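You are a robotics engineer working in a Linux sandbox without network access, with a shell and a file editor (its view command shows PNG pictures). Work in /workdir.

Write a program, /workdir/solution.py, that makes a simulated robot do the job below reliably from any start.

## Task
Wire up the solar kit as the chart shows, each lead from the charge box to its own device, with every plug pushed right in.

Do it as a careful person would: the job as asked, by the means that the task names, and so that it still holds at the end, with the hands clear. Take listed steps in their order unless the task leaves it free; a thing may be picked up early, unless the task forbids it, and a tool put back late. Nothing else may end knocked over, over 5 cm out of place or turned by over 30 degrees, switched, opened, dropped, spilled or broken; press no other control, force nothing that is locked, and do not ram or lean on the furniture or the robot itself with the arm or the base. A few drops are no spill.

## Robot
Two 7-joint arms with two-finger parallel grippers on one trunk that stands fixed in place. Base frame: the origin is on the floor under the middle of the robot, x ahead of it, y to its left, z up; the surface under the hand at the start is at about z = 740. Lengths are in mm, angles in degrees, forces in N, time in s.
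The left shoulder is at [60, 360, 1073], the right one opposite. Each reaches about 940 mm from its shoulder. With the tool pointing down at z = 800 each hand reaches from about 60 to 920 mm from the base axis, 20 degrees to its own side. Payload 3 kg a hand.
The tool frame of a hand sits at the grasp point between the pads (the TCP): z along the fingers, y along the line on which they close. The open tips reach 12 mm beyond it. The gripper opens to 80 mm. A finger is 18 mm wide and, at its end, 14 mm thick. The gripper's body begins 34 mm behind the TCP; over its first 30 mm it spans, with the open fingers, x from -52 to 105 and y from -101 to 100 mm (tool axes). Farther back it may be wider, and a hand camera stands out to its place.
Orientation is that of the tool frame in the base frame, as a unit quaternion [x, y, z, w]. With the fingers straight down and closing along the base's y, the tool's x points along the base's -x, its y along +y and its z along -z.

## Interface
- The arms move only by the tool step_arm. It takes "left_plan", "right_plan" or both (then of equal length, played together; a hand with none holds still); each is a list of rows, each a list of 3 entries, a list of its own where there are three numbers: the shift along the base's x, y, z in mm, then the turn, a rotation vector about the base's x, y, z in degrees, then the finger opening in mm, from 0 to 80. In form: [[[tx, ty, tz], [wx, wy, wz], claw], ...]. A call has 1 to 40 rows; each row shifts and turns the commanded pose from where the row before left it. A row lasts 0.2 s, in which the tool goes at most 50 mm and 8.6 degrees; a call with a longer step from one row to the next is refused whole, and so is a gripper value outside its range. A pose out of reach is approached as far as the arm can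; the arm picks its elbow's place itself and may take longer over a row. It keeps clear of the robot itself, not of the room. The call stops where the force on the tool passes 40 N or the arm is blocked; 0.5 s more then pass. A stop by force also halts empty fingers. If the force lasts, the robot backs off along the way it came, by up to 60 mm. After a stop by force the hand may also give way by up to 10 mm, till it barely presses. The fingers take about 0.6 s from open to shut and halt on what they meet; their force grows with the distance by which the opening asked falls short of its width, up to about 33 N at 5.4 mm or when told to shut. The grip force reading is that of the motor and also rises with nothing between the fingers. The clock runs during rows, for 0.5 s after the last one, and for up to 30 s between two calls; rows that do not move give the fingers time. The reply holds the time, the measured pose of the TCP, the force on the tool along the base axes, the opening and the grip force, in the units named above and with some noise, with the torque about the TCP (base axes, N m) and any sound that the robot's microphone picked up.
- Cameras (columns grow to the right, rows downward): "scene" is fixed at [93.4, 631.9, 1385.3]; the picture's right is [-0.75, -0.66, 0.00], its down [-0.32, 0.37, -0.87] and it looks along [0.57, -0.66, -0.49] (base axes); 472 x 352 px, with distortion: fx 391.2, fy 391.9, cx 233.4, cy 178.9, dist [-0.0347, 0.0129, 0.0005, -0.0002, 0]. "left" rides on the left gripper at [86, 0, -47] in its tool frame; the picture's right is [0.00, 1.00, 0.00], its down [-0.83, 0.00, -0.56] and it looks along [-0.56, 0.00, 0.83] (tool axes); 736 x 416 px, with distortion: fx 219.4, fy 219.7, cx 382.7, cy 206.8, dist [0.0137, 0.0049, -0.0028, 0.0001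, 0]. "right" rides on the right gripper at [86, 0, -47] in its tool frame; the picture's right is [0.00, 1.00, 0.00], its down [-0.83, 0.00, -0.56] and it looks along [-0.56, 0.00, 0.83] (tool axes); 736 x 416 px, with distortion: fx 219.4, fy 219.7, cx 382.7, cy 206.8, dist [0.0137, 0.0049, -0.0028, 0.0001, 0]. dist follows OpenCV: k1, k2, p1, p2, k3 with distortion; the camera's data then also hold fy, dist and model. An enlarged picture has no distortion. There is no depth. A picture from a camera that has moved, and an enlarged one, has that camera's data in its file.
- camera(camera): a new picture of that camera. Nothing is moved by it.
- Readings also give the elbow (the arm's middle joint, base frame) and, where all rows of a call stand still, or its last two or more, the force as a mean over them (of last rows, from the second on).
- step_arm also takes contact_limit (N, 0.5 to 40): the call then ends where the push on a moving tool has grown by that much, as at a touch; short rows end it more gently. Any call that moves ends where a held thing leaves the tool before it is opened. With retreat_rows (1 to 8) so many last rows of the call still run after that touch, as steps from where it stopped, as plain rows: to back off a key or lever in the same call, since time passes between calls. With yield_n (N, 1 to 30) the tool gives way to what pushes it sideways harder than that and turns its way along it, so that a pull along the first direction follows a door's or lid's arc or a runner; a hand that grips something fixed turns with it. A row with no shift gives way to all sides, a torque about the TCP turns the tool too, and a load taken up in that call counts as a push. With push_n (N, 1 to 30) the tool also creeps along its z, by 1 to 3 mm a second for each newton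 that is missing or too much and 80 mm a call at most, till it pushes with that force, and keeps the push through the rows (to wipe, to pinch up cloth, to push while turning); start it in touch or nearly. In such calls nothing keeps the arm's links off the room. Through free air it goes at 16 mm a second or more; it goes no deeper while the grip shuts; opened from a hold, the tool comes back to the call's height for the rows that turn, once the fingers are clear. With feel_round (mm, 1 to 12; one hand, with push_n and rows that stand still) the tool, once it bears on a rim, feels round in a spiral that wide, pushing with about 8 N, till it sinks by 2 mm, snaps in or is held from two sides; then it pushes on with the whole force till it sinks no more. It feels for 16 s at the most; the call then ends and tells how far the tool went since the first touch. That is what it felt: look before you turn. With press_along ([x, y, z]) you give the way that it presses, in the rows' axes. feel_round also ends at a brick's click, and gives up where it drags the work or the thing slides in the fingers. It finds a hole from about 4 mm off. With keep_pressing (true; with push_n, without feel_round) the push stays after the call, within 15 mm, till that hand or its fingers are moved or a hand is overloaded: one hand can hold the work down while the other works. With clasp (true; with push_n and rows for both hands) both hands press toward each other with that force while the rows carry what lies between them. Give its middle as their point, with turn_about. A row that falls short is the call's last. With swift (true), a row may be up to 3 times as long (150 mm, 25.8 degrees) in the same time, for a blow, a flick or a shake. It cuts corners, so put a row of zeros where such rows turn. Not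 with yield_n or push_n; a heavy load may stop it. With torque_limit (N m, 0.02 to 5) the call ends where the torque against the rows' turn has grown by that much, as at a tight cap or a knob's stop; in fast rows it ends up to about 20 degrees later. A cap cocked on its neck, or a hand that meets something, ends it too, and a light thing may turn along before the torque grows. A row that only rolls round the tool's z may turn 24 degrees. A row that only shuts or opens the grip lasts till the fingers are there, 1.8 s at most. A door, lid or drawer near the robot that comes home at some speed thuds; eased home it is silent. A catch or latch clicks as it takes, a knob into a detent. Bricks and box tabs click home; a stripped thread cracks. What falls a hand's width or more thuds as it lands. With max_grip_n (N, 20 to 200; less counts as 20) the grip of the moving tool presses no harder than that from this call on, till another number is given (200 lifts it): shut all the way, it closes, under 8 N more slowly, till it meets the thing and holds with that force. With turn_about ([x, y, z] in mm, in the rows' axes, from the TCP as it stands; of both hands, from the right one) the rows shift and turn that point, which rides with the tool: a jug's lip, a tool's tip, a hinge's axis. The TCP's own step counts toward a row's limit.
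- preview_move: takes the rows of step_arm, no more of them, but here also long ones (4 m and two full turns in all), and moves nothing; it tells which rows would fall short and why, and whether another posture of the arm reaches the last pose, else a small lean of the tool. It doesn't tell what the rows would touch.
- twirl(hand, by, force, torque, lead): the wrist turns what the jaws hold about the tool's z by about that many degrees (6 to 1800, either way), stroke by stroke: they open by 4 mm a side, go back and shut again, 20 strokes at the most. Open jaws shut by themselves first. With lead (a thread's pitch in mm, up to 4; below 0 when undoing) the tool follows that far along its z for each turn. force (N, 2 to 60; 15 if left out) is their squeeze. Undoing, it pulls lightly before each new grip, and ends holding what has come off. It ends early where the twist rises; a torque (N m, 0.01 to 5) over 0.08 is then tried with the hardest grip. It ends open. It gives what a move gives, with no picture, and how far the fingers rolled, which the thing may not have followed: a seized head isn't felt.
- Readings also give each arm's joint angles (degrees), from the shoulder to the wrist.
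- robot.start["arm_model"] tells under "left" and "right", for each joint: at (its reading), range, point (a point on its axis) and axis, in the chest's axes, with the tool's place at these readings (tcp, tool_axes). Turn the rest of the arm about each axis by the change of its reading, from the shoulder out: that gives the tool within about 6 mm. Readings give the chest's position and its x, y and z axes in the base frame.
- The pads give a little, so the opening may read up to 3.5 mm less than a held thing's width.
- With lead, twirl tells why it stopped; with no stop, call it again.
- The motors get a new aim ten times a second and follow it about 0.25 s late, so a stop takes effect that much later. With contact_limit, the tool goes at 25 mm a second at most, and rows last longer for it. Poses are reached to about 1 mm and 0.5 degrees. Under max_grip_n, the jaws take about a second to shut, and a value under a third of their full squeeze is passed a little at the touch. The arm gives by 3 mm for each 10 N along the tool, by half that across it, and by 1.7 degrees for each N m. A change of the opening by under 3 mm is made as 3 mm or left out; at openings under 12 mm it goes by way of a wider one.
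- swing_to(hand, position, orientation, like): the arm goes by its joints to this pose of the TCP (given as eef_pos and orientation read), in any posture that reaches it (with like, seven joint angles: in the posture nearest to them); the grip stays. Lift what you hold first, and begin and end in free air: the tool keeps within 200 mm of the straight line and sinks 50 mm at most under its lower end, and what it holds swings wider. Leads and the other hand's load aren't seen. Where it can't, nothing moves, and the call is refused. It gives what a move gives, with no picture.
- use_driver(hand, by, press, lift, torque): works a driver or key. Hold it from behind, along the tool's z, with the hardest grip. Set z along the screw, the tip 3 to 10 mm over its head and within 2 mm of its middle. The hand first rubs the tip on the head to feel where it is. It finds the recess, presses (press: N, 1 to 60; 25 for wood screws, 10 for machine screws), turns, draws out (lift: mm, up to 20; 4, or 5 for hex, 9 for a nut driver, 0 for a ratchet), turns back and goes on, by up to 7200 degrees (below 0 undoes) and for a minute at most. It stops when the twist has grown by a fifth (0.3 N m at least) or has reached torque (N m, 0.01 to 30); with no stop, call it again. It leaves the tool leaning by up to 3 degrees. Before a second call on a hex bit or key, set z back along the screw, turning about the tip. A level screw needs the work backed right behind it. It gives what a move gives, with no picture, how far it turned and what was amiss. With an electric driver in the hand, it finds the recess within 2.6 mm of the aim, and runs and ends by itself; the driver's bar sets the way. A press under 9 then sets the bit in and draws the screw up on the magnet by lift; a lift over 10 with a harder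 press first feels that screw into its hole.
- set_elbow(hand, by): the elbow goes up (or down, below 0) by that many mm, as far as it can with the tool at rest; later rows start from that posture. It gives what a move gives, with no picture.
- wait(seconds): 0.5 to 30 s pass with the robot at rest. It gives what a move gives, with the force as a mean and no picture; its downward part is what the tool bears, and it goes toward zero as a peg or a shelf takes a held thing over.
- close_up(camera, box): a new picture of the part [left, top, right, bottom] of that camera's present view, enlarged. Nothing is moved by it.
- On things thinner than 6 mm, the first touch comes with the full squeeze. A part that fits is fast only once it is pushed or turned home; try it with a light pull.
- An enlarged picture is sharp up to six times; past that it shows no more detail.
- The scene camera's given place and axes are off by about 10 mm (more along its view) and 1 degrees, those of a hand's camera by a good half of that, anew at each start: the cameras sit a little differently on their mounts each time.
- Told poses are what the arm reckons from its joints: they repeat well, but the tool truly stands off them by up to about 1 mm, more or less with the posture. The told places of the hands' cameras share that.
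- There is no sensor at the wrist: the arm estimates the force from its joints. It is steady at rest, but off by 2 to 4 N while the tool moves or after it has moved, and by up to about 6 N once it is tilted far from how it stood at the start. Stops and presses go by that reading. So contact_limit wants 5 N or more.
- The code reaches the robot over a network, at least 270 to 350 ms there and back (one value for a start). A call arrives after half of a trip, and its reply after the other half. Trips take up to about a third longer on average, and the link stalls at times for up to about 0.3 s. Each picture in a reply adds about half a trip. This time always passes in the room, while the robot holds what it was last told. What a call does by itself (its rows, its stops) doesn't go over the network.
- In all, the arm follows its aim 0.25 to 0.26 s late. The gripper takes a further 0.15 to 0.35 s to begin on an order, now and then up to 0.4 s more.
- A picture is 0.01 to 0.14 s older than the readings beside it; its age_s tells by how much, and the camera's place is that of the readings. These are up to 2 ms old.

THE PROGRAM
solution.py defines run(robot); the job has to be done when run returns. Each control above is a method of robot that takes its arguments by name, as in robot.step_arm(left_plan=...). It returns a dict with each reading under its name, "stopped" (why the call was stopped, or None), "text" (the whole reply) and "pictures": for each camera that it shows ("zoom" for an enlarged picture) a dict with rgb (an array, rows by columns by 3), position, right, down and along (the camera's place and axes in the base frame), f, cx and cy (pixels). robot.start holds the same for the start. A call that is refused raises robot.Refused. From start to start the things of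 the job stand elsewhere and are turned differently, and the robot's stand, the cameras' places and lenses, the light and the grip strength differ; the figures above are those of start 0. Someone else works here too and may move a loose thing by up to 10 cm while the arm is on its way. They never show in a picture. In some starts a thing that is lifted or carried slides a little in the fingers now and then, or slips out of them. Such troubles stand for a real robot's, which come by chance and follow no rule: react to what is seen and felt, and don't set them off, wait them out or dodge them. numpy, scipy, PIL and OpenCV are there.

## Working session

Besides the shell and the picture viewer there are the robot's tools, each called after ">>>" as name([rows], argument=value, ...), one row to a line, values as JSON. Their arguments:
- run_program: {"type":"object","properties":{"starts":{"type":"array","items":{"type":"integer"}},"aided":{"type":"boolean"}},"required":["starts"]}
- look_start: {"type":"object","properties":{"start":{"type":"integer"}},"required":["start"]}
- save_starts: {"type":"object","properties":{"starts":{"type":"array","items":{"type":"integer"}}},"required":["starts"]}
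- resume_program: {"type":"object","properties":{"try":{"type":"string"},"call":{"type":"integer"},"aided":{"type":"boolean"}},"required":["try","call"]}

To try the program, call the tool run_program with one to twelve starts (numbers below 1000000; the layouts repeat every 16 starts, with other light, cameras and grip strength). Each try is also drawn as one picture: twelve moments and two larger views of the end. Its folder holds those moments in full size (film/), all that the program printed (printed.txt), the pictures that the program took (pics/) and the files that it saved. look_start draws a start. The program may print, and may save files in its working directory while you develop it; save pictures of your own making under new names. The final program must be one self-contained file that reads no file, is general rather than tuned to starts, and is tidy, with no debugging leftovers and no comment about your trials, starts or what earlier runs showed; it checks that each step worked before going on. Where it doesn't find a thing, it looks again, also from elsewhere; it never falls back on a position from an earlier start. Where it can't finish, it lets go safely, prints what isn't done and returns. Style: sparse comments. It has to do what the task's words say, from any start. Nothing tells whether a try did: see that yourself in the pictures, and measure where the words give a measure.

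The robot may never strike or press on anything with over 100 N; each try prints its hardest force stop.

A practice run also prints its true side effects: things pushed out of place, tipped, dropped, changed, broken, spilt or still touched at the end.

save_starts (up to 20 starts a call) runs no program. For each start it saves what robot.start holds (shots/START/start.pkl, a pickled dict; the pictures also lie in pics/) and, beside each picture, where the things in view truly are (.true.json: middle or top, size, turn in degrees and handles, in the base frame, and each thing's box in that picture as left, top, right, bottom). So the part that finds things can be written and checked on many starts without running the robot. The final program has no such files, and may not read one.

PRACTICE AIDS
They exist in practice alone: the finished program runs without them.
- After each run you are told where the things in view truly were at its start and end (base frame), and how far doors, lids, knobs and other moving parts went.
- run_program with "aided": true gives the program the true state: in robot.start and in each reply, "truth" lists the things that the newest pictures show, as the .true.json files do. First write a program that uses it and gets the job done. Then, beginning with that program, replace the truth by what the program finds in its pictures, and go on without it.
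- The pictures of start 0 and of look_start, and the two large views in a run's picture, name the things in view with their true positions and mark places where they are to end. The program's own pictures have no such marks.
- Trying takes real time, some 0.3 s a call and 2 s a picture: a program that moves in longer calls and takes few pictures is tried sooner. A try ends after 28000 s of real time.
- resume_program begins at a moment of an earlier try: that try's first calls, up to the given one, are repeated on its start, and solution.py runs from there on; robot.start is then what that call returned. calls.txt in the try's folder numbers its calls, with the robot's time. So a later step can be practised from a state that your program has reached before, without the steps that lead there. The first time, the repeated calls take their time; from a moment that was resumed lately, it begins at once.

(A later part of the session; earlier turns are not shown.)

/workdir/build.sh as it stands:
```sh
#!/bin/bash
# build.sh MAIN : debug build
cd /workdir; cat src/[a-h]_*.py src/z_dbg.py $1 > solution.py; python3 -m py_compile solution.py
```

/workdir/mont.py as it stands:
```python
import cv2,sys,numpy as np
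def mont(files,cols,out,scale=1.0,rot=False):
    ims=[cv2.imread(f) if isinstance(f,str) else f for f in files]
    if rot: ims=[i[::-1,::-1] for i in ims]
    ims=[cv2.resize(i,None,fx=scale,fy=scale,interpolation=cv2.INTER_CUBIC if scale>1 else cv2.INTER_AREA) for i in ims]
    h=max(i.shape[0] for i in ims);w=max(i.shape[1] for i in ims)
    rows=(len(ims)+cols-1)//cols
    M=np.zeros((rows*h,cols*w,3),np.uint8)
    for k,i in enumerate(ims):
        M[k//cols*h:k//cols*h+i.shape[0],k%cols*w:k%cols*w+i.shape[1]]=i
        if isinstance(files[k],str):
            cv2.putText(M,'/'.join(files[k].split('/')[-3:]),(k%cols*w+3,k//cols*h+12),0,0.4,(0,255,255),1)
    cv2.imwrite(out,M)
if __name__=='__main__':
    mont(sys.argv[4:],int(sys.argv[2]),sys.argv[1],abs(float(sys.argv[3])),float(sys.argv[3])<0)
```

```bash
cd /workdir && cat src/e_hands.py src/f_job.py src/z_dbg.py src/m1.py
```

```text
# ---- the handling ----

TURNING_LINE = -140.0
TOUCH = 8.0


def route(arm, at, yaw, tilt, height):
    """Poses that lead to the given height before a place. All turning is done well away from the devices."""
    here, yaw = arm.place, arm.unwound(yaw)
    start = np.array([min(here[0], TURNING_LINE), here[1], here[2]])
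    end = np.array([min(at[0], TURNING_LINE), at[1], height])
    return [(arm.kit.base(start), arm.axes), arm.pose((start + end) / 2, (arm.yaw + yaw) / 2, (arm.tilt + tilt) / 2),
            arm.pose(end, yaw, tilt)]


def way_to(move):
    arm = move.arm
    stand_off = X * max(18 - move.wall_gap(), 0)
    poses = [arm.pose(move.at + lift, move.yaw, move.tilt) for lift in (Z * 65 - stand_off, Z * 28 - stand_off, Z * 24, 0)]
    return route(arm, move.at, move.yaw, move.tilt, 110) + poses


def reach(arm, *poses, **options):
    stopped = arm.go(*poses, **options)
    if stopped or np.linalg.norm(arm.at - poses[-1][0]) > 6 or np.linalg.norm(rotvec(poses[-1][1] @ arm.axes.T)) > 4:
        raise Trouble(f"the {arm.name} hand was held up on its way")


def go_down(move):
    arm, poses = move.arm, way_to(move)
    arm.opening = float(move.opening)
    reach(arm, *poses[:3])
    reach(arm, *poses[3:5], step=20)
    arm.go(*poses[5:], step=4, contact_limit=TOUCH)
    short = np.linalg.norm(arm.at - poses[-1][0])
    if short > (2.5 if move.kind == "plug in" else 5.5):
        raise Trouble("something lies under the fingers")


def check_grip(move):
    if not move.widths[0] <= move.arm.read("grip_width") <= move.widths[1]:
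        raise Trouble(f"the {move.plug.colour} plug is not in the fingers as it should be")


def pick_up(move, surroundings, height):
    arm = move.arm
    go_down(move)
    arm.grip(0)
    try:
        check_grip(move)
    except Trouble:
        arm.grip(move.opening)
        raise
    start = arm.place
    stations = [start + Z * 3]
    if surroundings.nose_covered(move):
        back = -heading(move.plug.yaw) * 45
        stations.append(stations[0] + back - X * max(back[0], 0))
    stations.append([*stations[-1][:2], height])
    reach(arm, *(arm.pose(p, move.yaw, move.tilt) for p in stations), step=12)
    check_grip(move)


def carry(move, at, yaw, height, guarded):
    """Once other leads are fast a cord can snag, so the hand then goes slowly and stops at a pull."""
    options = {"contact_limit": TOUCH + 1} if guarded else {}
    reach(move.arm, *route(move.arm, at, yaw, move.tilt, height), step=18, spin=6, **options)
    check_grip(move)


def carrying_height(move):
    return 55 + 0.6 * max(move.behind - 30, 0)


def lay_down(move, place, guarded):
    arm, way, yaw = move.arm, heading(place[2]), place[2] + move.twist
    raised = max(move.plug.at[2] - move.plug.half[2] - 0.7, 0)
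    by_cord = move.behind > 45
    at = np.array([*place[:2], tip_drop(move.tilt) + 2 if by_cord else max(move.at[2] - raised, tip_drop(move.tilt) + 1) + 0.7])
    at -= way * move.behind
    before = at + way * (35 if by_cord else -15)
    carry(move, before, yaw, carrying_height(move), guarded)
    arm.go(arm.pose(at + Z * 14, yaw, move.tilt), arm.pose(at, yaw, move.tilt), contact_limit=TOUCH)
    arm.grip(move.opening + 2)


def draw_out(move):
    arm = move.arm
    go_down(move)
    length = (move.plug.at[0] + 125) * 1.2 + 8
    reach(arm, arm.pose(arm.place - X * max(length, 40), move.yaw, move.tilt), step=5, contact_limit=TOUCH + 4)
    arm.go(arm.pose(arm.place + (12, 0, 20), move.yaw, move.tilt), step=10)


def push_home(arm, to_tip):
    """Pushes until the plug snaps in, rocking it a little if it binds."""
    ahead = arm.kit.axes[:, 0].tolist()
    arm.play(arm.still(7), push_n=24, press_along=ahead)
    rocking = [[(sign * shift).tolist(), (sign * twist).tolist(), 0.0] for shift, twist in ((-0.7 * Z, -1.2 * Y), (0.5 * Y, Z))
               for sign in (1, 1, 0, -1, -1, -1, 0, 1)]
    for _ in range(2):
        if "snap" not in arm.heard:
            arm.play(rocking, push_n=30, press_along=ahead, turn_about=to_tip.tolist())
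    return "snap" in arm.heard


def plug_in(move):
    arm, socket = move.arm, move.socket
    to_tip = np.array([25 + move.behind, 0, move.plug.half[2] - tip_drop(move.tilt) - 1.0])
    at_rim = socket.at - to_tip

    def pose(offset):
        return arm.pose(at_rim + offset, 0, move.tilt + 1)

    reach(arm, pose((-35, 0, 25)), pose((-12, 0, 0)), step=15)
    check_grip(move)
    dbg_held(move)  #DBG
    arm.heard = ""
    for spiral in (4, 7):
        arm.go(pose((-4, 0, 0)), step=4, contact_limit=TOUCH)
        arm.go(pose((9, 0, 0)), step=1.5, contact_limit=6)
        depth = arm.place[0] - at_rim[0]
        dbg('depth', depth); dbg_tip(move)  #DBG
        if depth < 2.0:
            arm.play(arm.still(10), push_n=22, press_along=arm.kit.axes[:, 0].tolist(), feel_round=spiral)
            dbg_tip(move)  #DBG
        if "snap" in arm.heard or arm.place[0] - at_rim[0] > 1.5 and push_home(arm, to_tip):
            socket.filled = True
            arm.grip(move.widths[1] + 7)
            dbg('seated', arm.place - at_rim); dbg_tip(move)  #DBG
            arm.go((arm.kit.base(arm.place + (-14, 0, 35)), arm.axes), step=12)
            return
        check_grip(move)
        arm.go((arm.kit.base(arm.place - X * 14), arm.axes), step=3)
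    reach(arm, pose((-35, 0, 25)), step=10)


# ---- the job ----

class Job:
    def __init__(self, robot):
        self.robot = robot
        readings = dict(robot.start)
        self.arms = [Arm(robot, name, readings) for name in ("left", "right")]
        self.working = None
        self.sockets, self.tried = [], []

    def rest(self, arm):
        arm.go((arm.shoulder + (340, 190 * arm.side, -20), tool(0, 0)))
        arm.raise_elbow()

    def use(self, arm):
        if self.working not in (arm, None):
            self.rest(self.working)
        self.working = arm

    def clear_hand(self):
        """Sets down whatever is still held, opens, and lifts the hand away from the table and the devices."""
        arm = self.working
        if arm is None or arm.kit is None:
            return
        if arm.opening == 0 and arm.read("grip_width") > 0.8:
            x, y, z = arm.place
            low = np.array([min(x, -110), y, tip_drop(arm.tilt) + 4])
            arm.go((arm.kit.base([*low[:2], z]), arm.axes), step=5, contact_limit=TOUCH + 4)
            arm.go((arm.kit.base([*arm.place[:2], low[2]]), arm.axes), step=5, contact_limit=TOUCH)
            arm.grip(arm.read("grip_width") + 10)
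        x, y, z = arm.place
        if z < 150:
            arm.go((arm.kit.base([x - 3, y, max(z, 75)]), arm.axes), step=15)
            arm.opening = max(arm.opening, 30.0)
            arm.go((arm.kit.base([min(x, TURNING_LINE), y, 170]), arm.axes))

    def first_sight_of_box(self):
        ahead = np.array([750.0, 0.0, 790.0])
        for arm in self.arms:
            middle = find_box(View(arm.lens, arm.mount_error), ahead, 0, (100, 200, 40))
            if middle is not None:
                return middle
        for y in (0, 200, -200):
            arm = self.arms[y < 0]
            self.rest(self.arms[y >= 0])
            arm.go(([480, y, 1020], tool(0, 5)))
            middle = find_box(arm.look(around(ahead + Y * y, (120, 320, 60))), ahead + Y * y, 0, (140, 200, 40))
            if middle is not None:
                return middle
        raise Trouble("the charge box was not found")

    def measure_kit(self):
        middle = self.first_sight_of_box()
        self.working, devices = self.arms[0], {}
        for arm in self.arms[::-1]:
            self.use(arm)
            arm.kit = calibrate(arm, middle)
            arm.raise_elbow()
            devices.update(find_devices(arm, arm.kit, 220))
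        for arm in self.arms:
            if len(devices) < len(CHART):
                self.use(arm)
                devices = {**find_devices(arm, arm.kit, 270), **devices}
        for colour, y in BOX_SOCKETS.items():
            if colour in devices:
                self.sockets += [Socket(colour, "charge box", np.array([0, y, SOCKET_HEIGHT])),
                                 Socket(colour, CHART[colour], devices[colour])]

    def empty(self, colour=None):
        return [s for s in self.sockets if not s.filled and colour in (None, s.colour)]

    def shot_from(self, eye, points):
        """A shot from this place of the camera, with the fingers just out of the way of the table."""
        arm = self.working
        arm.opening = 80.0
        camera = arm.mount_at + arm.mount_axes @ arm.mount_error[:3]
        tilt = np.degrees(np.arctan2(-eye[0], eye[2] - 30) - np.arctan2(camera[0] - 9, 12 - camera[2]))
        R = tool(arm.kit.yaw, tilt)
        goal = arm.kit.base(eye) - R @ camera
        arm.go(((arm.at + goal) / 2, tool(arm.kit.yaw + arm.yaw / 2, (arm.tilt + tilt) / 2)), (goal, R), step=48, spin=8.4)
        arm.raise_elbow()
        return Shot(arm.look(arm.kit.base(points)), arm.kit)

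    def survey(self, y):
        side = self.working.side
        eyes = ((-180, y + 120 * side, 340), (-280, y - 140 * side, 330), (-400, y + 40 * side, 320))
        shots = [self.shot_from(eye, around((-185, y, 10), (185, 280, 10))) for eye in eyes]
        scene = Scene(shots, y, {colour: len(self.empty(colour)) for colour in PAINT})
        dbg_scene(self, scene, y)  #DBG
        return scene

    def options(self, scene, surroundings):
        """All moves with their costs. Plugs near the devices come first: wired leads would hang over them."""
        crowded = [plug for plug in scene.plugs if plug.at[0] > OPEN_GROUND]
        for plug in scene.plugs:
            near = surroundings[plug]
            moves = [move for socket in self.empty(plug.colour) for move in near.take(socket)]
            for move in moves:
                move.cost += 12 * any(other is not plug for other in crowded) - plug.at[0] / 400
                move.cost += sum(8 * ramp(np.linalg.norm(other.at - move.socket.at), 400, 520)
                                 for other in near.others if other.colour == plug.colour)
            shifts = list(near.holds()) + (list(near.rakes()) if plug.at[0] > -115 else [])
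            for move in shifts:
                move.cost += 2.0 + (plug.at[0] - OPEN_GROUND) / 50 if plug in crowded else 3.5 + 6 * bool(crowded)
            for move in moves + shifts:
                if move.wall_gap() < 2.5:
                    continue
                move.cost += 2.5 * sum(kind == move.kind and np.linalg.norm(at - move.at) < 10 for kind, at in self.tried)
                for arm in self.arms:
                    strain = arm.strain(move.at, move.yaw) + (arm.strain(move.socket.at - X * 25, 0) if move.socket else 0)
                    yield replace(move, arm=arm, cost=move.cost + strain + 0.6 * (arm is not self.working))

    def choose(self, scene):
        seated = [s.seated_plug() for s in self.sockets if s.filled]
        surroundings = {plug: Surroundings(scene, plug, seated) for plug in scene.plugs}
        queue = [(move.cost, i, False, move) for i, move in enumerate(self.options(scene, surroundings))]
        heapq.heapify(queue)
        while queue and queue[0][0] < 40:
            cost, i, complete, move = heapq.heappop(queue)
            if not complete:
                heapq.heappush(queue, (cost + surroundings[move.plug].hindrance(move), i, True, move))
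                continue
            self.use(move.arm)
            dbg('MOVE', move.kind, move.plug.colour, move.arm.name, move.at, 'yaw %.0f tilt %.0f open %.0f behind %.0f cost %.1f/%.1f' % (move.yaw, move.tilt, move.opening, move.behind, move.cost, cost), move.socket and move.socket.owner)  #DBG
            if move.arm.reaches(*way_to(move)):
                return move, surroundings[move.plug]
        return None

    def carry_out(self, move, surroundings):
        self.tried.append((move.kind, move.at))
        guarded = any(s.filled for s in self.sockets)
        if move.kind == "draw out":
            draw_out(move)
            return
        if move.socket:
            pick_up(move, surroundings, 85)
            carry(move, move.socket.at, 0, 90, guarded)
            plug_in(move)
            if move.socket.filled:
                return
        else:
            pick_up(move, surroundings, carrying_height(move))
        next_arm = self.arms[int(self.empty(move.plug.colour)[-1].at[1] < 0)]
        places = surroundings.resting_places(move, next_arm, [s for s in self.sockets if s.colour == move.plug.colour])
        dbg('place', places[0])  #DBG
        lay_down(move, places[0], guarded)

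    def wire_up(self):
        sights = [0, 300, -300]
        blind = 0
        while self.empty() and blind < 6 and len(self.tried) < MOST_MOVES:
            if sights[0] or blind:
                self.use(self.arms[int(sights[0] < 0 if sights[0] else self.working is self.arms[0])])
            choice = self.choose(self.survey(sights[0]))
            if choice is None:
                blind += 1
                sights.append(sights.pop(0))
                continue
            blind = 0
            try:
                self.carry_out(*choice)
            except (Trouble, self.robot.Refused) as trouble:
                dbg('TROUBLE', trouble)  #DBG
            self.clear_hand()


import pickle as _pk, time as _tm, re as _re
np.set_printoptions(precision=1, suppress=True, linewidth=200)
cv2.setNumThreads(1)
_D = {'t': 0, 'n': 0, 'truth': None, 'calls': 0}
def dbg(*a):
    with open('dbg.txt', 'a') as f:
        print('%.0f' % _D['t'], *[round(x, 2) if isinstance(x, float) else x for x in a], file=f)
def dbg_move(arm, reply, options):
    _D['t'] = reply['t']
    if 'truth' in reply: _D['truth'] = reply['truth']
    R = arm.axes
    extra = ' '.join(l for l in reply['text'].split('\n') if not l.startswith(('t:', 'left_', 'right_', 'chest', 'left joints', 'right joints', 'stops so far')))
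    extra = _re.sub(r'; the commanded pose.*', '', extra).replace('the force on the tool changed by as much as was asked', 'TOUCH')
    dbg('  mv', arm.name[0], arm.at if arm.kit is None else arm.place, 'y%.0f t%.1f' % (np.degrees(np.arctan2(-R[0, 1], R[1, 1])), np.degrees(np.arcsin(-R[2, 0]))), 'w', float(arm.read('grip_width')), 'F', arm.read('ft_force').round().astype(int), 'q', arm.read('joint angles').round().astype(int)[[2, 4, 5, 6]], extra)
def dbg_pic(name, rgb):
    _D['n'] += 1
    cv2.imwrite('d%03d_%s.jpg' % (_D['n'], name), np.clip(rgb, 0, 255).astype(np.uint8)[..., ::-1], [1, 92])
def dbg_save(name, obj):
    _D['n'] += 1
    _pk.dump(obj, open('d%03d_%s.pkl' % (_D['n'], name), 'wb'))
def _pack(v):
    return {**v.__dict__, 'rgb': cv2.imencode('.jpg', v.rgb[..., ::-1], [1, 97, cv2.IMWRITE_JPEG_SAMPLING_FACTOR, cv2.IMWRITE_JPEG_SAMPLING_FACTOR_444])[1].tobytes()}
def dbg_scene(job, scene, y):
    loose = {c: len(job.empty(c)) for c in PAINT}
    dbg_save('survey', ([_pack(s.view) for s in scene.shots], job.working.kit.__dict__, _D['truth'], y, loose, [(s.colour, s.owner, s.at, s.filled) for s in job.sockets], job.tried, job.working.name))
    dbg('SCENE', _D['n'], 'y', y, 'found %d of %d' % (len(scene.plugs), sum(loose.values())), 'cpu %.0f' % _tm.process_time(), ' '.join('%s(%.0f %.0f %.0f|%.0f)%s' % (p.colour[:3], *p.at, p.yaw, '' if p.score > .55 and p.other > .08 else '?%.2f/%.2f' % (p.score, p.other)) for p in scene.plugs))
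def dbg_held(move):
    a = move.arm
    v = a.look(around(a.at - Z * 8, (22, 22, 22)))
    dbg_save('held', ([_pack(v)], a.kit.__dict__, _D['truth'], a.at, a.axes, move.plug.colour, move.behind, move.tilt, move.socket.at))
def dbg_tip(move):
    T = [t for t in _D['truth'] or [] if t['name'] == move.plug.colour + ' plug']
    if T:
        t = min(T, key=lambda t: np.linalg.norm(t['centre'] - move.arm.at))
        dbg('    true plug-socket', move.arm.kit.local(t['centre']) - move.socket.at, 'in hand', t['centre'] - move.arm.at, 'yaw', wrap(t['yaw'] + 90), 'tilt', t['tilt'])
def run(robot):
    job = Job(robot)
    job.measure_kit()
    job.wire_up()
    for arm in job.arms:
        job.use(arm)
        for y in (0, 130, 250, 380):
            s = job.shot_from((-150, y * arm.side, 250), around((-30, y * arm.side, 52), (45, 150, 10)))
            dbg_save('final', ([_pack(s.view)], arm.kit.__dict__, _D['truth'], [(s.colour, s.owner, s.at, s.filled) for s in job.sockets]))
    job.rest(arm)
    print('empty', [(s.colour, s.owner) for s in job.empty()], len(job.tried))
```

```bash
cd /workdir && cat off.py t7.py && ./build.sh src/m1.py && wc solution.py
```

```text
import glob, pickle, sys, time
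def load_src(*names):
    g = {}
    src = ''.join(open(f).read() for f in sorted(glob.glob('/workdir/src/[a-h]_*.py')))
    exec(compile(src, 'src', 'exec'), g)
    g['dbg'] = lambda *a: None
    g['dbg_scene'] = lambda *a: None
    g['dbg_pic'] = g['dbg_save'] = g['dbg_move'] = lambda *a: None
    return g
G = load_src(); globals().update({k: v for k, v in G.items() if not k.startswith('__')})
np.set_printoptions(precision=2, suppress=True, linewidth=200)
from mont import mont
def mkview(d):
    v = View.__new__(View); v.__dict__.update(d)
    if isinstance(v.rgb,bytes): v.rgb=np.ascontiguousarray(cv2.imdecode(np.frombuffer(v.rgb,np.uint8),1)[...,::-1])
    return v
def mkkit(d):
    return Kit(d['middle'], d['yaw'])
def load_survey(f):
    V, k, T = pickle.load(open(f, 'rb'))[:3]
    return [mkview(d) for d in V], mkkit(k), T
def bgr(a): return np.ascontiguousarray(np.clip(a, 0, 255).astype(np.uint8)[..., ::-1])
def draw_scene(sc, k=2):
    H,W=sc.SHAPE; img=np.full((H,W,3),120,np.float32)
    for c,P in sc.cords.items():
        ij=((P[:,:2]-sc.corner)/sc.CELL).round().astype(int); img[ij[:,0],ij[:,1]]=PAINT[c]
    img=cv2.resize(img,None,fx=k,fy=k,interpolation=cv2.INTER_NEAREST); img=bgr(img)
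    px=lambda p: tuple((((np.asarray(p)[:2]-sc.corner)/sc.CELL+.5)*k)[::-1].round().astype(int).tolist())
    for P in sc.cords.values():
        for q in P[P[:,2]>6]: cv2.circle(img,px(q),0,(0,128,255) if q[2]<20 else (255,0,255),-1)
    for p in sc.plugs:
        h=p.half; pts=[p.at+p.axes@q for q in ([-15,-h[1],0],[15,-h[1],0],[25,0,0],[15,h[1],0],[-15,h[1],0])]
        cv2.polylines(img,[np.array([px(q) for q in pts])],True,(255,0,255),1)
        for q in p.cord[::2]: cv2.circle(img,px(q),1,(255,255,0) if q[2]<6 else (0,128,255),-1)
    return np.ascontiguousarray(img[::-1,::-1])
def errors(sc,kit,T):
    out=[]
    for p in sc.plugs:
        ts=[t for t in T if t['name']==p.colour+' plug']
        if not ts: out.append((p,None)); continue
        t=min(ts,key=lambda t:np.linalg.norm(kit.local(t['centre'])-p.at))
        out.append((p,np.r_[(p.at-kit.local(t['centre']))@turn(Z,p.yaw),wrap(p.yaw+kit.yaw-t['yaw']-90),90-t['tilt']]))
    return out

def fake_job(kit, sockets=None, tried=(), working='left'):
    class R: start=pickle.load(open('/workdir/shots/0/start.pkl','rb'))
    job=Job(R); job.working=job.arms[working=='right']; job.tried=list(tried)
    for a in job.arms: a.kit=kit; a.reaches=lambda *p: True
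    job.rest=lambda a: None
    dev=dict(zip(PAINT,(305,410,200,-195,-425,-305)))
    job.sockets=[Socket(*s) for s in sockets] if sockets else [Socket(c,o,np.array([0,y,52.])) for c in PAINT for o,y in (('charge box',BOX_SOCKETS[c]),(CHART[c],dev[c]))]
    return job
from off import *
G['dbg']=print
for f in sorted(glob.glob('runs/012*/d005_survey.pkl')):
    V,kit,T=load_survey(f)
    sc=Scene([Shot(v,kit) for v in V],0,{c:2 for c in PAINT}); job=fake_job(kit); t0=time.time()
    for k in range(12):
        move,sur=job.choose(sc); t1=time.time()
        if move.socket: break
        if k==0: print(f,sur.resting_places(move,job.arms[0],[])[0],'%.2f %.2f'%(t1-t0,time.time()-t1))
        sc.plugs.remove(move.plug); c=move.plug.colour; sc.cords[c]=sc.cords[c][distances(sc.cords[c][:,:2],move.plug.cord[:,:2])>7]
 1094  6551 53117 solution.py
```

>>> run_program(starts=[0], aided=true)

```text
start 0: the program ran to its end; ended at 1892 s after 893 calls; force stops 1, the hardest at 46 N; side effects: none; picture: runs/013_start0/film.png
truly, at the start (base frame, mm): yellow lead middle [502.0, -186.0, 743.0]; yellow plug middle [529.0, -32.0, 747.0], turned -17.0 degrees; yellow plug middle [561.0, -42.0, 747.0], turned -19.0 degrees; red lead middle [657.0, 281.0, 743.0]; red plug middle [695.0, 131.0, 747.0], turned -164.0 degrees; red plug middle [727.0, 141.0, 747.0], turned -160.0 degrees; white lead middle [715.0, -141.0, 742.0]; white plug middle [695.0, 4.0, 747.0], turned 20.0 degrees; white plug middle [727.0, 16.0, 747.0], turned 20.0 degrees; green lead middle [492.0, 214.0, 743.0]; green plug middle [488.0, 58.0, 747.0], turned -175.0 degrees; green plug middle [522.0, 61.0, 747.0], turned -175.0 degrees; black lead middle [686.0, 349.0,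 744.0]; black plug middle [614.0, 210.0, 746.0], turned 159.0 degrees; black plug middle [645.0, 200.0, 746.0], turned 162.0 degrees; blue lead middle [507.0, -79.0, 742.0]
truly, at the end (base frame, mm): yellow lead middle [488.0, -210.0, 743.0]; yellow plug middle [583.0, -86.0, 747.0], turned -40.0 degrees; yellow plug middle [604.0, -110.0, 747.0], turned -53.0 degrees; red lead middle [638.0, 15.0, 769.0]; red plug middle [755.0, 170.0, 792.0], turned -89.0 degrees; red plug middle [555.0, -36.0, 750.0], turned 140.0 degrees; white lead middle [606.0, -36.0, 763.0]; white plug middle [753.0, 89.0, 792.0], turned -89.0 degrees; white plug middle [463.0, -28.0, 747.0], turned 5.0 degrees; green lead middle [655.0, -43.0, 772.0]; green plug middle [755.0, 49.0, 792.0], turned -89.0 degrees; green plug middle [754.0, -125.0, 791.0], turned 176.0 degrees; black lead middle [619.0, -156.0, 762.0]; black plug middle [754.0, -235.0, 792.0], turned -89.0 degrees; black plug middle [754.0, -30.0, 791.0], turned -90.0 degrees; blue lead middle [615.0, -178.0, 764.0]
empty [('red', 'battery'), ('yellow', 'charge box'), ('yellow', 'panel'), ('white', 'lamp')] 45
```

```bash
cd /workdir && grep -v "^[0-9]*   mv" runs/013_start0/dbg.txt | cut -c1-420 | head -230
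```

```text
27 calib right [6, 6, 6, 6, 6, 6, 6, 6] [-4.7  4.7 -8.2 -0.   0.1  0.4] [769.9  71.6 791.7] 0.07 0.17
35 devices {'green': array([[   0. , -194.8,   52.2]]), 'black': array([[  -0. , -304.6,   52.1]]), 'blue': array([[   0. , -424.8,   52.1],
       [  -0. , -424.8,   52.1]])}
61 calib left [6, 6, 6, 6, 6, 6, 6, 6] [-0.7  0.3 -5.7  0.9 -0.1  0.3] [770.5  70.6 792. ] -0.13 0.12
68 devices {'white': array([[ -0. , 200. ,  51.5]]), 'red': array([[ -0. , 305. ,  51.5]]), 'yellow': array([[ -0. , 410.2,  51.3]])}
80 SCENE 1 y 0 found 12 of 12 cpu 6 red(-75 61 7|-73) red(-43 71 7|-69) yel(-240 -103 7|74) yel(-209 -114 7|71) whi(-42 -55 8|110) whi(-74 -66 8|111) gre(-247 -10 7|-85) gre(-281 -12 7|-84) blu(-200 -4 6|61) blu(-174 -26 6|60) bla(-124 128 6|-110) bla(-155 138 7|-114)
80 MOVE lay aside black left [-145.1  161.2   13. ] yaw -114 tilt 0 open 13 behind 26 cost 3.2/3.6 None
92 TROUBLE something lies under the fingers
105 SCENE 2 y 0 found 12 of 12 cpu 8 red(-75 60 7|-73) red(-43 70 7|-69) yel(-240 -103 7|74) yel(-208 -114 7|72) whi(-42 -55 8|110) whi(-74 -66 8|110) gre(-281 -13 7|-85) gre(-247 -9 7|-85) blu(-200 -4 6|61) blu(-174 -27 6|60) bla(-124 128 6|-111) bla(-155 138 6|-114)
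105 MOVE lay aside black left [-165.4  114.4   13.2] yaw -114 tilt 0 open 21 behind -26 cost 4.6/4.9 None
120 place [-214.  132.  -60.]
139 SCENE 3 y 0 found 12 of 12 cpu 9 red(-75 60 7|-73) red(-43 70 7|-69) yel(-209 -113 7|71) yel(-240 -103 8|74) whi(-43 -55 8|110) whi(-74 -66 8|110) gre(-247 -9 7|-84) gre(-281 -13 7|-84) blu(-200 -4 6|61) blu(-174 -26 6|60) bla(-213 130 6|-74) bla(-123 126 6|-116)
139 MOVE lay aside black left [-126.2  119.2   13. ] yaw -116 tilt 0 open 27 behind -8 cost 3.0/3.0 None
154 place [-310.  -72.  -60.]
176 SCENE 4 y 0 found 12 of 12 cpu 11 red(-74 60 7|-75) red(-43 71 7|-65) yel(-240 -103 7|74) yel(-208 -114 7|71) whi(-42 -55 8|109) whi(-74 -66 8|110) gre(-281 -13 7|-85) gre(-247 -9 7|-84) blu(-200 -4 6|61) blu(-174 -26 6|60) bla(-307 -70 6|-92) bla(-229 111 6|-42)
176 MOVE draw out white left [-48.2 -99.3  15.9] yaw 0 tilt 29 open 0 behind 0 cost 6.6/6.6 None
201 SCENE 5 y 0 found 12 of 12 cpu 13 red(-74 60 7|-76) red(-43 71 7|-65) yel(-240 -103 7|74) yel(-213 -113 8|70) whi(-42 -54 8|111) whi(-132 -65 8|111) gre(-247 -9 7|-84) gre(-281 -12 7|-85) blu(-200 -4 6|61) blu(-175 -26 6|58) bla(-307 -70 6|-93) bla(-229 111 6|-42)
201 MOVE lay aside white left [-132.3  -65.1   13.8] yaw 291 tilt 0 open 23 behind 0 cost 3.1/3.1 None
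216 place [-178. -156.   60.]
235 SCENE 6 y 0 found 12 of 12 cpu 15 red(-74 60 7|-76) red(-43 71 7|-65) yel(-240 -103 8|75) yel(-213 -113 7|71) whi(-42 -55 8|111) whi(-177 -150 7|93) gre(-281 -12 7|-85) gre(-247 -9 7|-85) blu(-200 -4 6|61) blu(-175 -26 6|58) bla(-307 -70 6|-93) bla(-229 112 6|-42)
235 MOVE draw out red left [-71.9 103.7  15.9] yaw 0 tilt 29 open 0 behind 0 cost 6.9/8.0 None
262 SCENE 7 y 0 found 12 of 12 cpu 17 red(-44 71 7|-63) red(-105 48 7|-53) yel(-240 -103 7|74) yel(-212 -113 7|70) whi(-177 -150 8|93) whi(-43 -55 8|110) gre(-247 -9 7|-85) gre(-281 -13 7|-85) blu(-200 -4 6|61) blu(-175 -27 6|58) bla(-307 -70 6|-93) bla(-229 111 6|-42)
262 MOVE lay aside red left [-105.3   47.7   13. ] yaw -53 tilt 0 open 23 behind 0 cost 3.1/3.1 None
276 place [-178.   60.  -80.]
296 SCENE 8 y 0 found 12 of 12 cpu 19 red(-44 71 7|-62) red(-178 61 7|-79) yel(-240 -103 8|74) yel(-213 -113 7|71) whi(-177 -150 8|91) whi(-42 -55 8|111) gre(-247 -9 7|-84) gre(-281 -13 7|-85) blu(-200 -4 6|61) blu(-175 -26 6|58) bla(-307 -70 6|-93) bla(-229 111 6|-42)
296 MOVE draw out red left [-28.4 102.   15.9] yaw 0 tilt 29 open 0 behind 0 cost 6.5/6.5 None
327 SCENE 9 y 0 found 12 of 12 cpu 21 red(-133 62 7|-74) red(-178 61 7|-80) yel(-240 -103 7|74) yel(-213 -113 7|70) whi(-177 -150 8|92) whi(-42 -55 8|110) gre(-247 -9 7|-85) gre(-281 -12 7|-85) blu(-200 -4 6|60) blu(-175 -26 6|58) bla(-307 -70 6|-94) bla(-230 111 6|-42)
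327 MOVE lay aside red left [-133.3   61.9   13. ] yaw -74 tilt 0 open 23 behind 0 cost 2.5/2.5 None
341 place [-238.  180.  -80.]
360 SCENE 10 y 0 found 12 of 12 cpu 23 red(-178 79 7|-88) red(-244 162 7|-131) yel(-240 -103 7|74) yel(-213 -113 7|71) whi(-177 -150 7|92) whi(-42 -55 8|111) gre(-247 -9 7|-85) gre(-281 -12 7|-85) blu(-200 -4 6|61) blu(-175 -26 6|58) bla(-307 -69 6|-96) bla(-231 112 6|-42)
360 MOVE lay aside red left [-177.9   79.4   13. ] yaw -88 tilt 0 open 23 behind 0 cost 9.5/9.5 None
374 place [-310. -132.  -40.]
394 SCENE 11 y 0 found 12 of 12 cpu 25 red(-310 -134 7|-73) red(-249 143 10|81) yel(-240 -103 7|74) yel(-213 -113 7|71) whi(-177 -150 7|91) whi(-42 -55 8|110) gre(-249 -11 7|-79)?0.82/0.06 gre(-281 -13 7|-86) blu(-200 -4 6|62) blu(-175 -26 6|58) bla(-307 -68 6|-95) bla(-233 108 6|-40)
401 MOVE draw out white right [ -26.5 -175.9   15.9] yaw 0 tilt 29 open 0 behind 0 cost 9.9/9.9 None
430 SCENE 12 y 0 found 12 of 12 cpu 27 red(-310 -133 7|-73) red(-249 144 10|82)?0.78/0.05 yel(-240 -102 8|73) yel(-213 -112 7|69) whi(-179 -146 7|102) whi(-76 -72 8|100) gre(-281 -12 7|-86) gre(-249 -10 7|-79) blu(-175 -25 6|58) blu(-201 -3 6|62) bla(-308 -68 6|-95) bla(-233 108 6|-2)?0.52/0.25
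430 MOVE draw out white right [ -54.7 -106.9   15.9] yaw 0 tilt 29 open 0 behind 0 cost 5.8/5.8 None
458 SCENE 13 y 0 found 12 of 12 cpu 29 red(-310 -134 7|-73) red(-249 144 10|83)?0.78/0.06 yel(-240 -103 7|74) yel(-215 -112 7|71) whi(-179 -146 7|102) whi(-134 -75 8|110) gre(-281 -12 7|-86) gre(-249 -10 7|-79)?0.82/0.06 blu(-201 -3 6|61) blu(-176 -26 6|56) bla(-308 -68 7|-95) bla(-232 108 6|-2)?0.53/0.17
458 MOVE lay aside white right [-134.4  -75.1   14. ] yaw 110 tilt 0 open 23 behind 0 cost 2.5/2.5 None
474 place [-202. -216.   60.]
492 SCENE 14 y 0 found 12 of 12 cpu 31 red(-310 -134 7|-73) red(-249 144 10|83)?0.78/0.06 yel(-240 -103 7|74) yel(-215 -112 7|71) whi(-203 -211 7|77) whi(-180 -146 7|111) gre(-281 -12 7|-86) gre(-249 -10 7|-79)?0.81/0.06 blu(-201 -3 6|61) blu(-176 -26 6|56) bla(-308 -68 6|-95) bla(-233 108 6|-2)?0.51/0.25
498 MOVE plug in red left [-312.3 -126.4   15.8] yaw -73 tilt 28 open 23 behind 8 cost 1.4/1.4 charge box
522 depth 1.41
522     true plug-socket [-21.7  -0.7   0. ] in hand [ 9.4 -0.8 -7.5] yaw 0.0 tilt 91
537     true plug-socket [-15.7  -0.6   0. ] in hand [ 9.5 -1.1 -8.2] yaw -1.0 tilt 90
538 seated [ 7.3  0.4 -0.6]
538     true plug-socket [-15.7  -0.6   0. ] in hand [ 9.5 -1.1 -8.2] yaw -1.0 tilt 90
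552 SCENE 16 y 0 found 11 of 11 cpu 33 red(-212 154 10|112) yel(-240 -104 7|74) yel(-214 -112 7|72) whi(-203 -211 7|77) whi(-180 -146 8|110) gre(-281 -13 7|-86) gre(-249 -10 7|-79) blu(-200 -4 6|61) blu(-175 -26 6|56) bla(-306 -67 6|-98) bla(-230 110 6|-38)
552 MOVE plug in black left [-304.9  -59.6   15.8] yaw -98 tilt 28 open 27 behind 8 cost 0.9/0.9 charge box
582 depth 2.47
582     true plug-socket [-22.2  -0.7   0. ] in hand [ 7.8 -0.5 -9.2] yaw -1.0 tilt 91
586 seated [ 9.7 -0.4 -1.3]
586     true plug-socket [-16.2  -0.6   0. ] in hand [ 6.6 -0.3 -8.5] yaw -1.0 tilt 91
602 SCENE 18 y 0 found 10 of 10 cpu 35 red(-178 115 11|105) yel(-240 -104 7|74) yel(-215 -113 7|72) whi(-203 -211 7|78) whi(-180 -146 8|110) gre(-281 -13 7|-87) gre(-249 -10 7|-79) blu(-176 -27 6|56) blu(-197 -2 7|133) bla(-232 98 6|-37)
608 MOVE plug in black right [-241.2  104.2   15.9] yaw -37 tilt 31 open 27 behind 11 cost 1.2/1.2 radio
648 depth 1.7
648     true plug-socket [-24.3  -1.    0.2] in hand [10.  -0.7 -8.9] yaw 0.0 tilt 91
657     true plug-socket [-20.3  -2.    2.2] in hand [  8.9  -0.7 -10.1] yaw 0.0 tilt 86
663 seated [11.5 -1.2 -0.1]
663     true plug-socket [-16.3  -2.    1.2] in hand [ 8.2 -0.8 -8.6] yaw 0.0 tilt 88
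679 SCENE 20 y 0 found 9 of 9 cpu 36 red(-199 111 11|136) yel(-232 -114 9|66) yel(-212 -114 7|68) whi(-204 -211 7|77) whi(-180 -146 7|111) gre(-249 -10 7|-79) gre(-281 -12 7|-87) blu(-176 -25 6|58) blu(-201 -4 6|60)
679 MOVE lay aside red right [-199.3  111.3   16.8] yaw 136 tilt 0 open 23 behind 0 cost 3.5/3.5 None
694 place [-238.  168.   80.]
718 SCENE 21 y 0 found 9 of 9 cpu 38 red(-237 171 7|127) yel(-232 -114 9|67) yel(-212 -114 7|69) whi(-203 -211 7|77) whi(-180 -146 7|111) gre(-281 -12 7|-86) gre(-249 -10 7|-79) blu(-176 -26 6|58) blu(-201 -3 6|62)
718 MOVE lay aside red right [-237.4  171.4   13. ] yaw 127 tilt 0 open 23 behind 0 cost 3.5/3.5 None
733 place [-310.  -72.  -60.]
758 SCENE 22 y 0 found 9 of 9 cpu 39 red(-305 -49 8|-27)?0.72/0.03 yel(-232 -114 9|67) yel(-212 -114 7|69) whi(-204 -211 7|77) whi(-180 -146 7|111) gre(-249 -10 7|-79) gre(-281 -12 7|-87) blu(-176 -26 6|58) blu(-201 -3 6|61)
758 MOVE lay aside white right [-203.6 -211.1   13.2] yaw 77 tilt 0 open 23 behind 0 cost 3.5/3.5 None
773 place [-310. -108.   60.]
797 SCENE 23 y 0 found 9 of 9 cpu 41 red(-307 -48 7|-27)?0.72/0.02 yel(-229 -116 9|63) yel(-209 -116 7|66) whi(-181 -146 7|97) whi(-310 -108 9|86) gre(-249 -10 7|-80) gre(-281 -12 7|-86) blu(-176 -26 6|61) blu(-201 -3 6|61)
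797 MOVE lay aside white right [-180.6 -145.9   13.1] yaw 97 tilt 0 open 23 behind 0 cost 3.5/3.5 None
811 place [-238.  168.   80.]
840 SCENE 24 y 0 found 9 of 9 cpu 42 red(-305 -47 8|-25)?0.74/0.05 yel(-227 -117 10|61)?0.54/0.18 yel(-208 -118 8|62) whi(-237 164 9|101) whi(-345 -86 10|124) gre(-249 -10 7|-79) gre(-281 -12 7|-87) blu(-175 -26 6|65) blu(-201 -3 6|60)
840 MOVE lay aside white right [-344.5  -86.5   15.9] yaw 124 tilt 0 open 23 behind 0 cost 3.5/3.5 None
854 place [-178.  144.   60.]
884 SCENE 25 y 0 found 9 of 9 cpu 44 red(-306 -47 8|-25)?0.72/0.03 yel(-208 -118 7|65) yel(-227 -118 7|65) whi(-177 141 9|80) whi(-227 136 9|135) gre(-249 -10 7|-79) gre(-281 -12 7|-87) blu(-175 -26 6|65) blu(-200 -3 6|62)
884 MOVE lay aside white right [-226.8  136.2   14.8] yaw 135 tilt 0 open 23 behind 0 cost 3.5/3.5 None
899 place [-250.  180.   80.]
919 SCENE 26 y 0 found 9 of 9 cpu 46 red(-305 -47 7|-25)?0.73/0.03 yel(-208 -118 7|65) yel(-227 -118 7|64) whi(-182 124 9|67) whi(-249 178 8|105) gre(-249 -10 7|-80) gre(-281 -12 7|-87) blu(-175 -26 6|64) blu(-201 -4 6|60)
919 MOVE lay aside white right [-181.7  123.8   15.5] yaw 67 tilt 0 open 23 behind 0 cost 3.5/3.5 None
934 place [-310. -108.    0.]
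962 SCENE 27 y 0 found 9 of 9 cpu 48 red(-305 -47 8|-24)?0.72/0.01 yel(-208 -118 7|65) yel(-227 -119 7|64) whi(-242 162 9|113) whi(-330 -93 14|28) gre(-249 -10 7|-80) gre(-281 -12 7|-87) blu(-175 -26 6|65) blu(-201 -3 6|59)
962 MOVE lay aside white right [-242.2  161.6   15.4] yaw 113 tilt 0 open 23 behind 0 cost 3.5/3.5 None
976 place [-250.  192.   80.]
994 SCENE 28 y 0 found 9 of 9 cpu 50 red(-305 -47 7|-24)?0.73/0.05 yel(-225 -118 12|56)?0.51/0.25 yel(-207 -119 7|64) whi(-247 186 8|104) whi(-334 -89 16|43)?0.61/0.06 gre(-249 -10 7|-80) gre(-281 -12 7|-86) blu(-201 -3 6|61) blu(-175 -26 6|65)
994 MOVE lay aside white right [-247.1  185.9   14.3] yaw 104 tilt 0 open 23 behind 0 cost 3.6/3.6 None
1009 place [-202.  156.   80.]
1029 SCENE 29 y 0 found 9 of 9 cpu 51 red(-306 -47 8|-24)?0.73/0.02 yel(-226 -119 11|58)?0.49/0.23 yel(-207 -119 7|64) whi(-202 157 8|80) whi(-334 -89 15|41)?0.61/0.06 gre(-249 -10 7|-81) gre(-281 -12 7|-87) blu(-175 -26 6|65) blu(-201 -3 6|61)
1029 MOVE lay aside white right [-352.9 -105.6   24. ] yaw 41 tilt 0 open 17 behind 26 cost 4.1/4.1 None
1044 TROUBLE the white plug is not in the fingers as it should be
1056 SCENE 30 y 0 found 9 of 9 cpu 53 red(-305 -47 8|-24)?0.71/0.00 yel(-226 -119 12|58)?0.50/0.26 yel(-207 -119 7|63) whi(-202 157 9|78) whi(-335 -86 16|45)?0.57/0.04 gre(-249 -10 7|-79) gre(-281 -12 7|-87) blu(-176 -26 6|65) blu(-201 -3 6|60)
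1056 MOVE lay aside white right [-329.3  -80.4   22.7] yaw 45 tilt 0 open 23 behind -8 cost 3.8/4.3 None
1069 place [-250.  180.   80.]
1098 SCENE 31 y 0 found 9 of 9 cpu 54 red(-307 -40 7|-25)?0.73/0.05 yel(-206 -119 7|66) yel(-220 -110 7|66) whi(-201 159 8|85) whi(-250 161 12|68)?0.49/0.12 gre(-236 -4 7|-70) gre(-281 -12 7|-87) blu(-175 -26 6|68) blu(-201 -3 6|60)
1098 MOVE lay aside white right [-201.1  159.    14.5] yaw 85 tilt 0 open 23 behind 0 cost 4.0/4.3 None
1113 place [-298.  -96.    0.]
1143 SCENE 32 y 0 found 9 of 9 cpu 56 red(-308 -39 7|-25)?0.71/0.03 yel(-206 -119 7|65) yel(-222 -124 8|-104)?0.45/0.03 whi(-310 -78 11|56)?0.64/0.07 whi(-236 120 8|61)?0.52/0.11 gre(-241 -8 8|-84) gre(-281 -12 7|-87) blu(-175 -26 6|67) blu(-201 -3 6|63)
1151 MOVE plug in white left [-314.2  -84.7   19.2] yaw 56 tilt 28 open 23 behind 8 cost 3.2/3.3 charge box
1182 depth -0.0
1182     true plug-socket [-25.5  -1.7  -2. ] in hand [  7.   -0.6 -10.7] yaw 0.0 tilt 87
1187     true plug-socket [-16.5  -0.6   1. ] in hand [  7.3  -0.2 -11.7] yaw 0.0 tilt 86
1189 seated [ 8.6 -0.5  3.9]
1189     true plug-socket [-16.5  -0.6   1. ] in hand [  7.4  -0.2 -11.7] yaw 0.0 tilt 86
1203 SCENE 34 y 0 found 8 of 8 cpu 58 red(-306 -40 8|-26)?0.74/0.08 yel(-205 -120 8|64) yel(-220 -111 8|67) whi(-236 119 10|61) gre(-241 -8 7|-84) gre(-281 -13 7|-87) blu(-201 -4 6|63) blu(-148 -44 6|41)
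1203 MOVE lay aside blue left [-142.  -39.   13.] yaw 41 tilt 0 open 27 behind -8 cost 2.5/6.5 None
1217 place [-298.  -96.   40.]
1222 TROUBLE the left hand was held up on its way
1232 SCENE 35 y 0 found 8 of 8 cpu 59 red(-306 -40 9|-25)?0.74/0.07 yel(-204 -121 7|63) yel(-226 -116 9|63)?0.65/0.07 whi(-248 85 9|46) gre(-240 -9 8|-77) gre(-280 -13 7|-86) blu(-201 -4 6|63) blu(-200 -64 7|50)
1232 MOVE plug in blue left [-204.   -10.7   15.8] yaw 63 tilt 28 open 23 behind 8 cost 1.0/3.1 charge box
1255 depth -0.22
1277 seated [ 9.6 -1.4 -0.7]
1289 SCENE 37 y 0 found 7 of 7 cpu 61 red(-306 -40 8|-25)?0.73/0.07 yel(-208 -117 10|15)?0.67/0.08 yel(-212 -132 8|29)?0.67/0.03 whi(-248 84 8|47) gre(-239 -9 7|-77) gre(-280 -13 7|-86) blu(-197 -66 6|74)
1289 MOVE lay aside green left [-237.4  -16.5   13. ] yaw -77 tilt 0 open 23 behind -8 cost 3.8/5.4 None
1303 place [-238.  156.  -60.]
1326 SCENE 38 y 0 found 7 of 7 cpu 63 red(-304 15 8|-49)?0.69/0.05 yel(-206 -110 10|114) yel(-212 -125 10|-71)?0.68/0.05 whi(-244 144 12|70) gre(-278 -11 7|-80) gre(-206 140 8|-74) blu(-195 -48 10|-11)?0.64/0.00
1326 MOVE lay aside green left [-277.1  -18.5   13. ] yaw -80 tilt 0 open 23 behind -8 cost 3.8/3.9 None
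1339 place [-310.   84.  -60.]
1361 SCENE 39 y 0 found 7 of 7 cpu 65 red(-359 147 8|60)?0.66/0.01 yel(-205 -110 10|116) yel(-212 -125 10|-65)?0.67/0.07 whi(-233 144 12|64) gre(-309 84 7|-61) gre(-196 128 9|-89)?0.65/0.01 blu(-196 -47 11|-12)?0.66/0.00
1361 MOVE plug in green left [-312.3   90.6   15.8] yaw -61 tilt 28 open 23 behind 8 cost 0.8/3.3 charge box
1391 depth 2.19
1391     true plug-socket [-24.4  -0.7  -1. ] in hand [  5.9  -1.1 -10.7] yaw -1.0 tilt 91
1395 seated [10.7  0.   0.1]
1395     true plug-socket [-15.4  -0.6   0. ] in hand [ 6.4 -0.7 -8.9] yaw 0.0 tilt 91
1410 SCENE 41 y 0 found 6 of 6 cpu 66 red(-244 -16 8|11) yel(-209 -111 11|63)?0.54/0.18 yel(-200 -121 7|62) whi(-218 140 10|61) gre(-186 134 8|112)?0.66/0.03 blu(-194 -48 10|23)
1410 MOVE lay aside blue left [-250.1  -74.8   12.5] yaw 9 tilt 0 open 14 behind 65 cost 6.3/6.3 None
1425 place [-274.  -72.   60.]
1444 SCENE 42 y 0 found 6 of 6 cpu 68 red(-243 -21 9|6)?0.71/0.06 yel(-205 -110 10|113) yel(-212 -126 10|-67)?0.66/0.07 whi(-214 134 10|66) gre(-177 143 8|-63)?0.68/0.02 blu(-82 -64 7|3)
1451 MOVE plug in blue right [-89.3 -64.3  16.2] yaw 3 tilt 28 open 27 behind 8 cost 0.8/5.2 fan
1490 depth 3.46
1494 seated [ 9.9 -0.8 -0.6]
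1509 SCENE 44 y 0 found 5 of 5 cpu 69 red(-248 -64 9|-18)?0.71/0.04 yel(-171 -172 7|43) yel(-194 -150 7|46) whi(-215 22 8|86) gre(-175 118 8|15)
1514 MOVE lay aside green left [-150.8  124.5   14. ] yaw 15 tilt 0 open 21 behind -26 cost 6.6/6.6 None
1526 place [-274.  108.   20.]
1546 SCENE 45 y 0 found 5 of 5 cpu 71 red(-243 -74 9|-6) yel(-170 -173 7|43) yel(-194 -150 7|48) whi(-230 15 7|95) gre(-275 101 7|63)
1546 MOVE lay aside green left [-263.1  123.3   13.3] yaw 63 tilt 0 open 21 behind -26 cost 6.0/6.0 None
1559 place [-274.  156.   60.]
1577 SCENE 46 y 0 found 5 of 5 cpu 72 red(-243 -73 9|-5)?0.69/0.03 yel(-169 -173 7|44) yel(-193 -151 7|46) whi(-233 18 8|96) gre(-264 140 8|62)
1577 MOVE lay aside green left [-260.1  146.9   17.6] yaw 62 tilt 0 open 20 behind -8 cost 5.0/7.0 None
1589 place [-310.  120.   60.]
1608 SCENE 47 y 0 found 5 of 5 cpu 73 red(-243 -73 9|-7)?0.72/0.04 yel(-170 -173 7|44) yel(-194 -151 7|49) whi(-233 18 8|97) gre(-308 117 8|81)
1608 MOVE lay aside green left [-303.5  141.7   13.8] yaw 81 tilt 0 open 21 behind -26 cost 6.0/6.0 None
1621 place [-274.  168.   80.]
1639 SCENE 48 y 0 found 5 of 5 cpu 74 red(-244 -73 9|-6)?0.67/0.01 yel(-170 -173 7|43) yel(-194 -151 7|49) whi(-233 17 7|97) gre(-268 148 8|64)
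1639 MOVE lay aside green left [-256.9  170.6   13.5] yaw 64 tilt 0 open 21 behind -26 cost 6.0/6.0 None
1652 place [-298.  192.   80.]
1670 SCENE 49 y 0 found 5 of 5 cpu 75 red(-244 -73 9|-3)?0.73/0.07 yel(-170 -173 7|43) yel(-191 -150 9|116)?0.55/0.07 whi(-248 14 8|108) gre(-289 153 7|92)
1676 MOVE plug in green right [-289.   145.    15.8] yaw 92 tilt 28 open 23 behind 8 cost 1.3/4.2 lantern
1713 depth -1.37
1713     true plug-socket [-25.2  -0.8   2.1] in hand [ 8.7 -0.8 -7.1] yaw -91.0 tilt 98
1726     true plug-socket [-20.2  -1.8  -1.9] in hand [ 9.5 -0.7 -6.8] yaw -93.0 tilt 96
1741 depth 5.03
1741     true plug-socket [-19.2  -1.8  -1.9] in hand [ 8.3 -0.8 -7.5] yaw -94.0 tilt 94
1749 seated [ 8.1 -1.3 -3.1]
1749     true plug-socket [-16.2  -1.8  -0.9] in hand [ 8.2 -0.5 -6.7] yaw -95.0 tilt 94
1763 SCENE 51 y 0 found 4 of 4 cpu 76 red(-213 -88 9|-38) yel(-190 -155 8|47) yel(-167 -179 8|36) whi(-152 -10 12|48)
1763 MOVE lay aside white right [-151.8   -9.9   18.1] yaw 48 tilt 0 open 23 behind 0 cost 2.2/2.2 None
1775 place [-274.  -96.   60.]
1800 SCENE 52 y 0 found 4 of 4 cpu 77 red(-213 -103 10|-163)?0.63/0.03 yel(-167 -179 7|35) yel(-187 -157 9|50) whi(-275 -92 9|85)
1800 MOVE lay aside white right [-274.5  -84.2   14.8] yaw 85 tilt 0 open 23 behind -8 cost 3.8/5.3 None
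1814 place [-286.  -24.   60.]
1833 SCENE 53 y 0 found 4 of 4 cpu 78 red(-225 -98 8|179)?0.55/0.03 yel(-187 -156 8|51) yel(-167 -180 7|39) whi(-280 -37 9|83)
1833 MOVE lay aside white right [-279.3  -29.    14.9] yaw 83 tilt 0 open 23 behind -8 cost 3.8/6.6 None
1846 place [-310.  -96.   60.]
```

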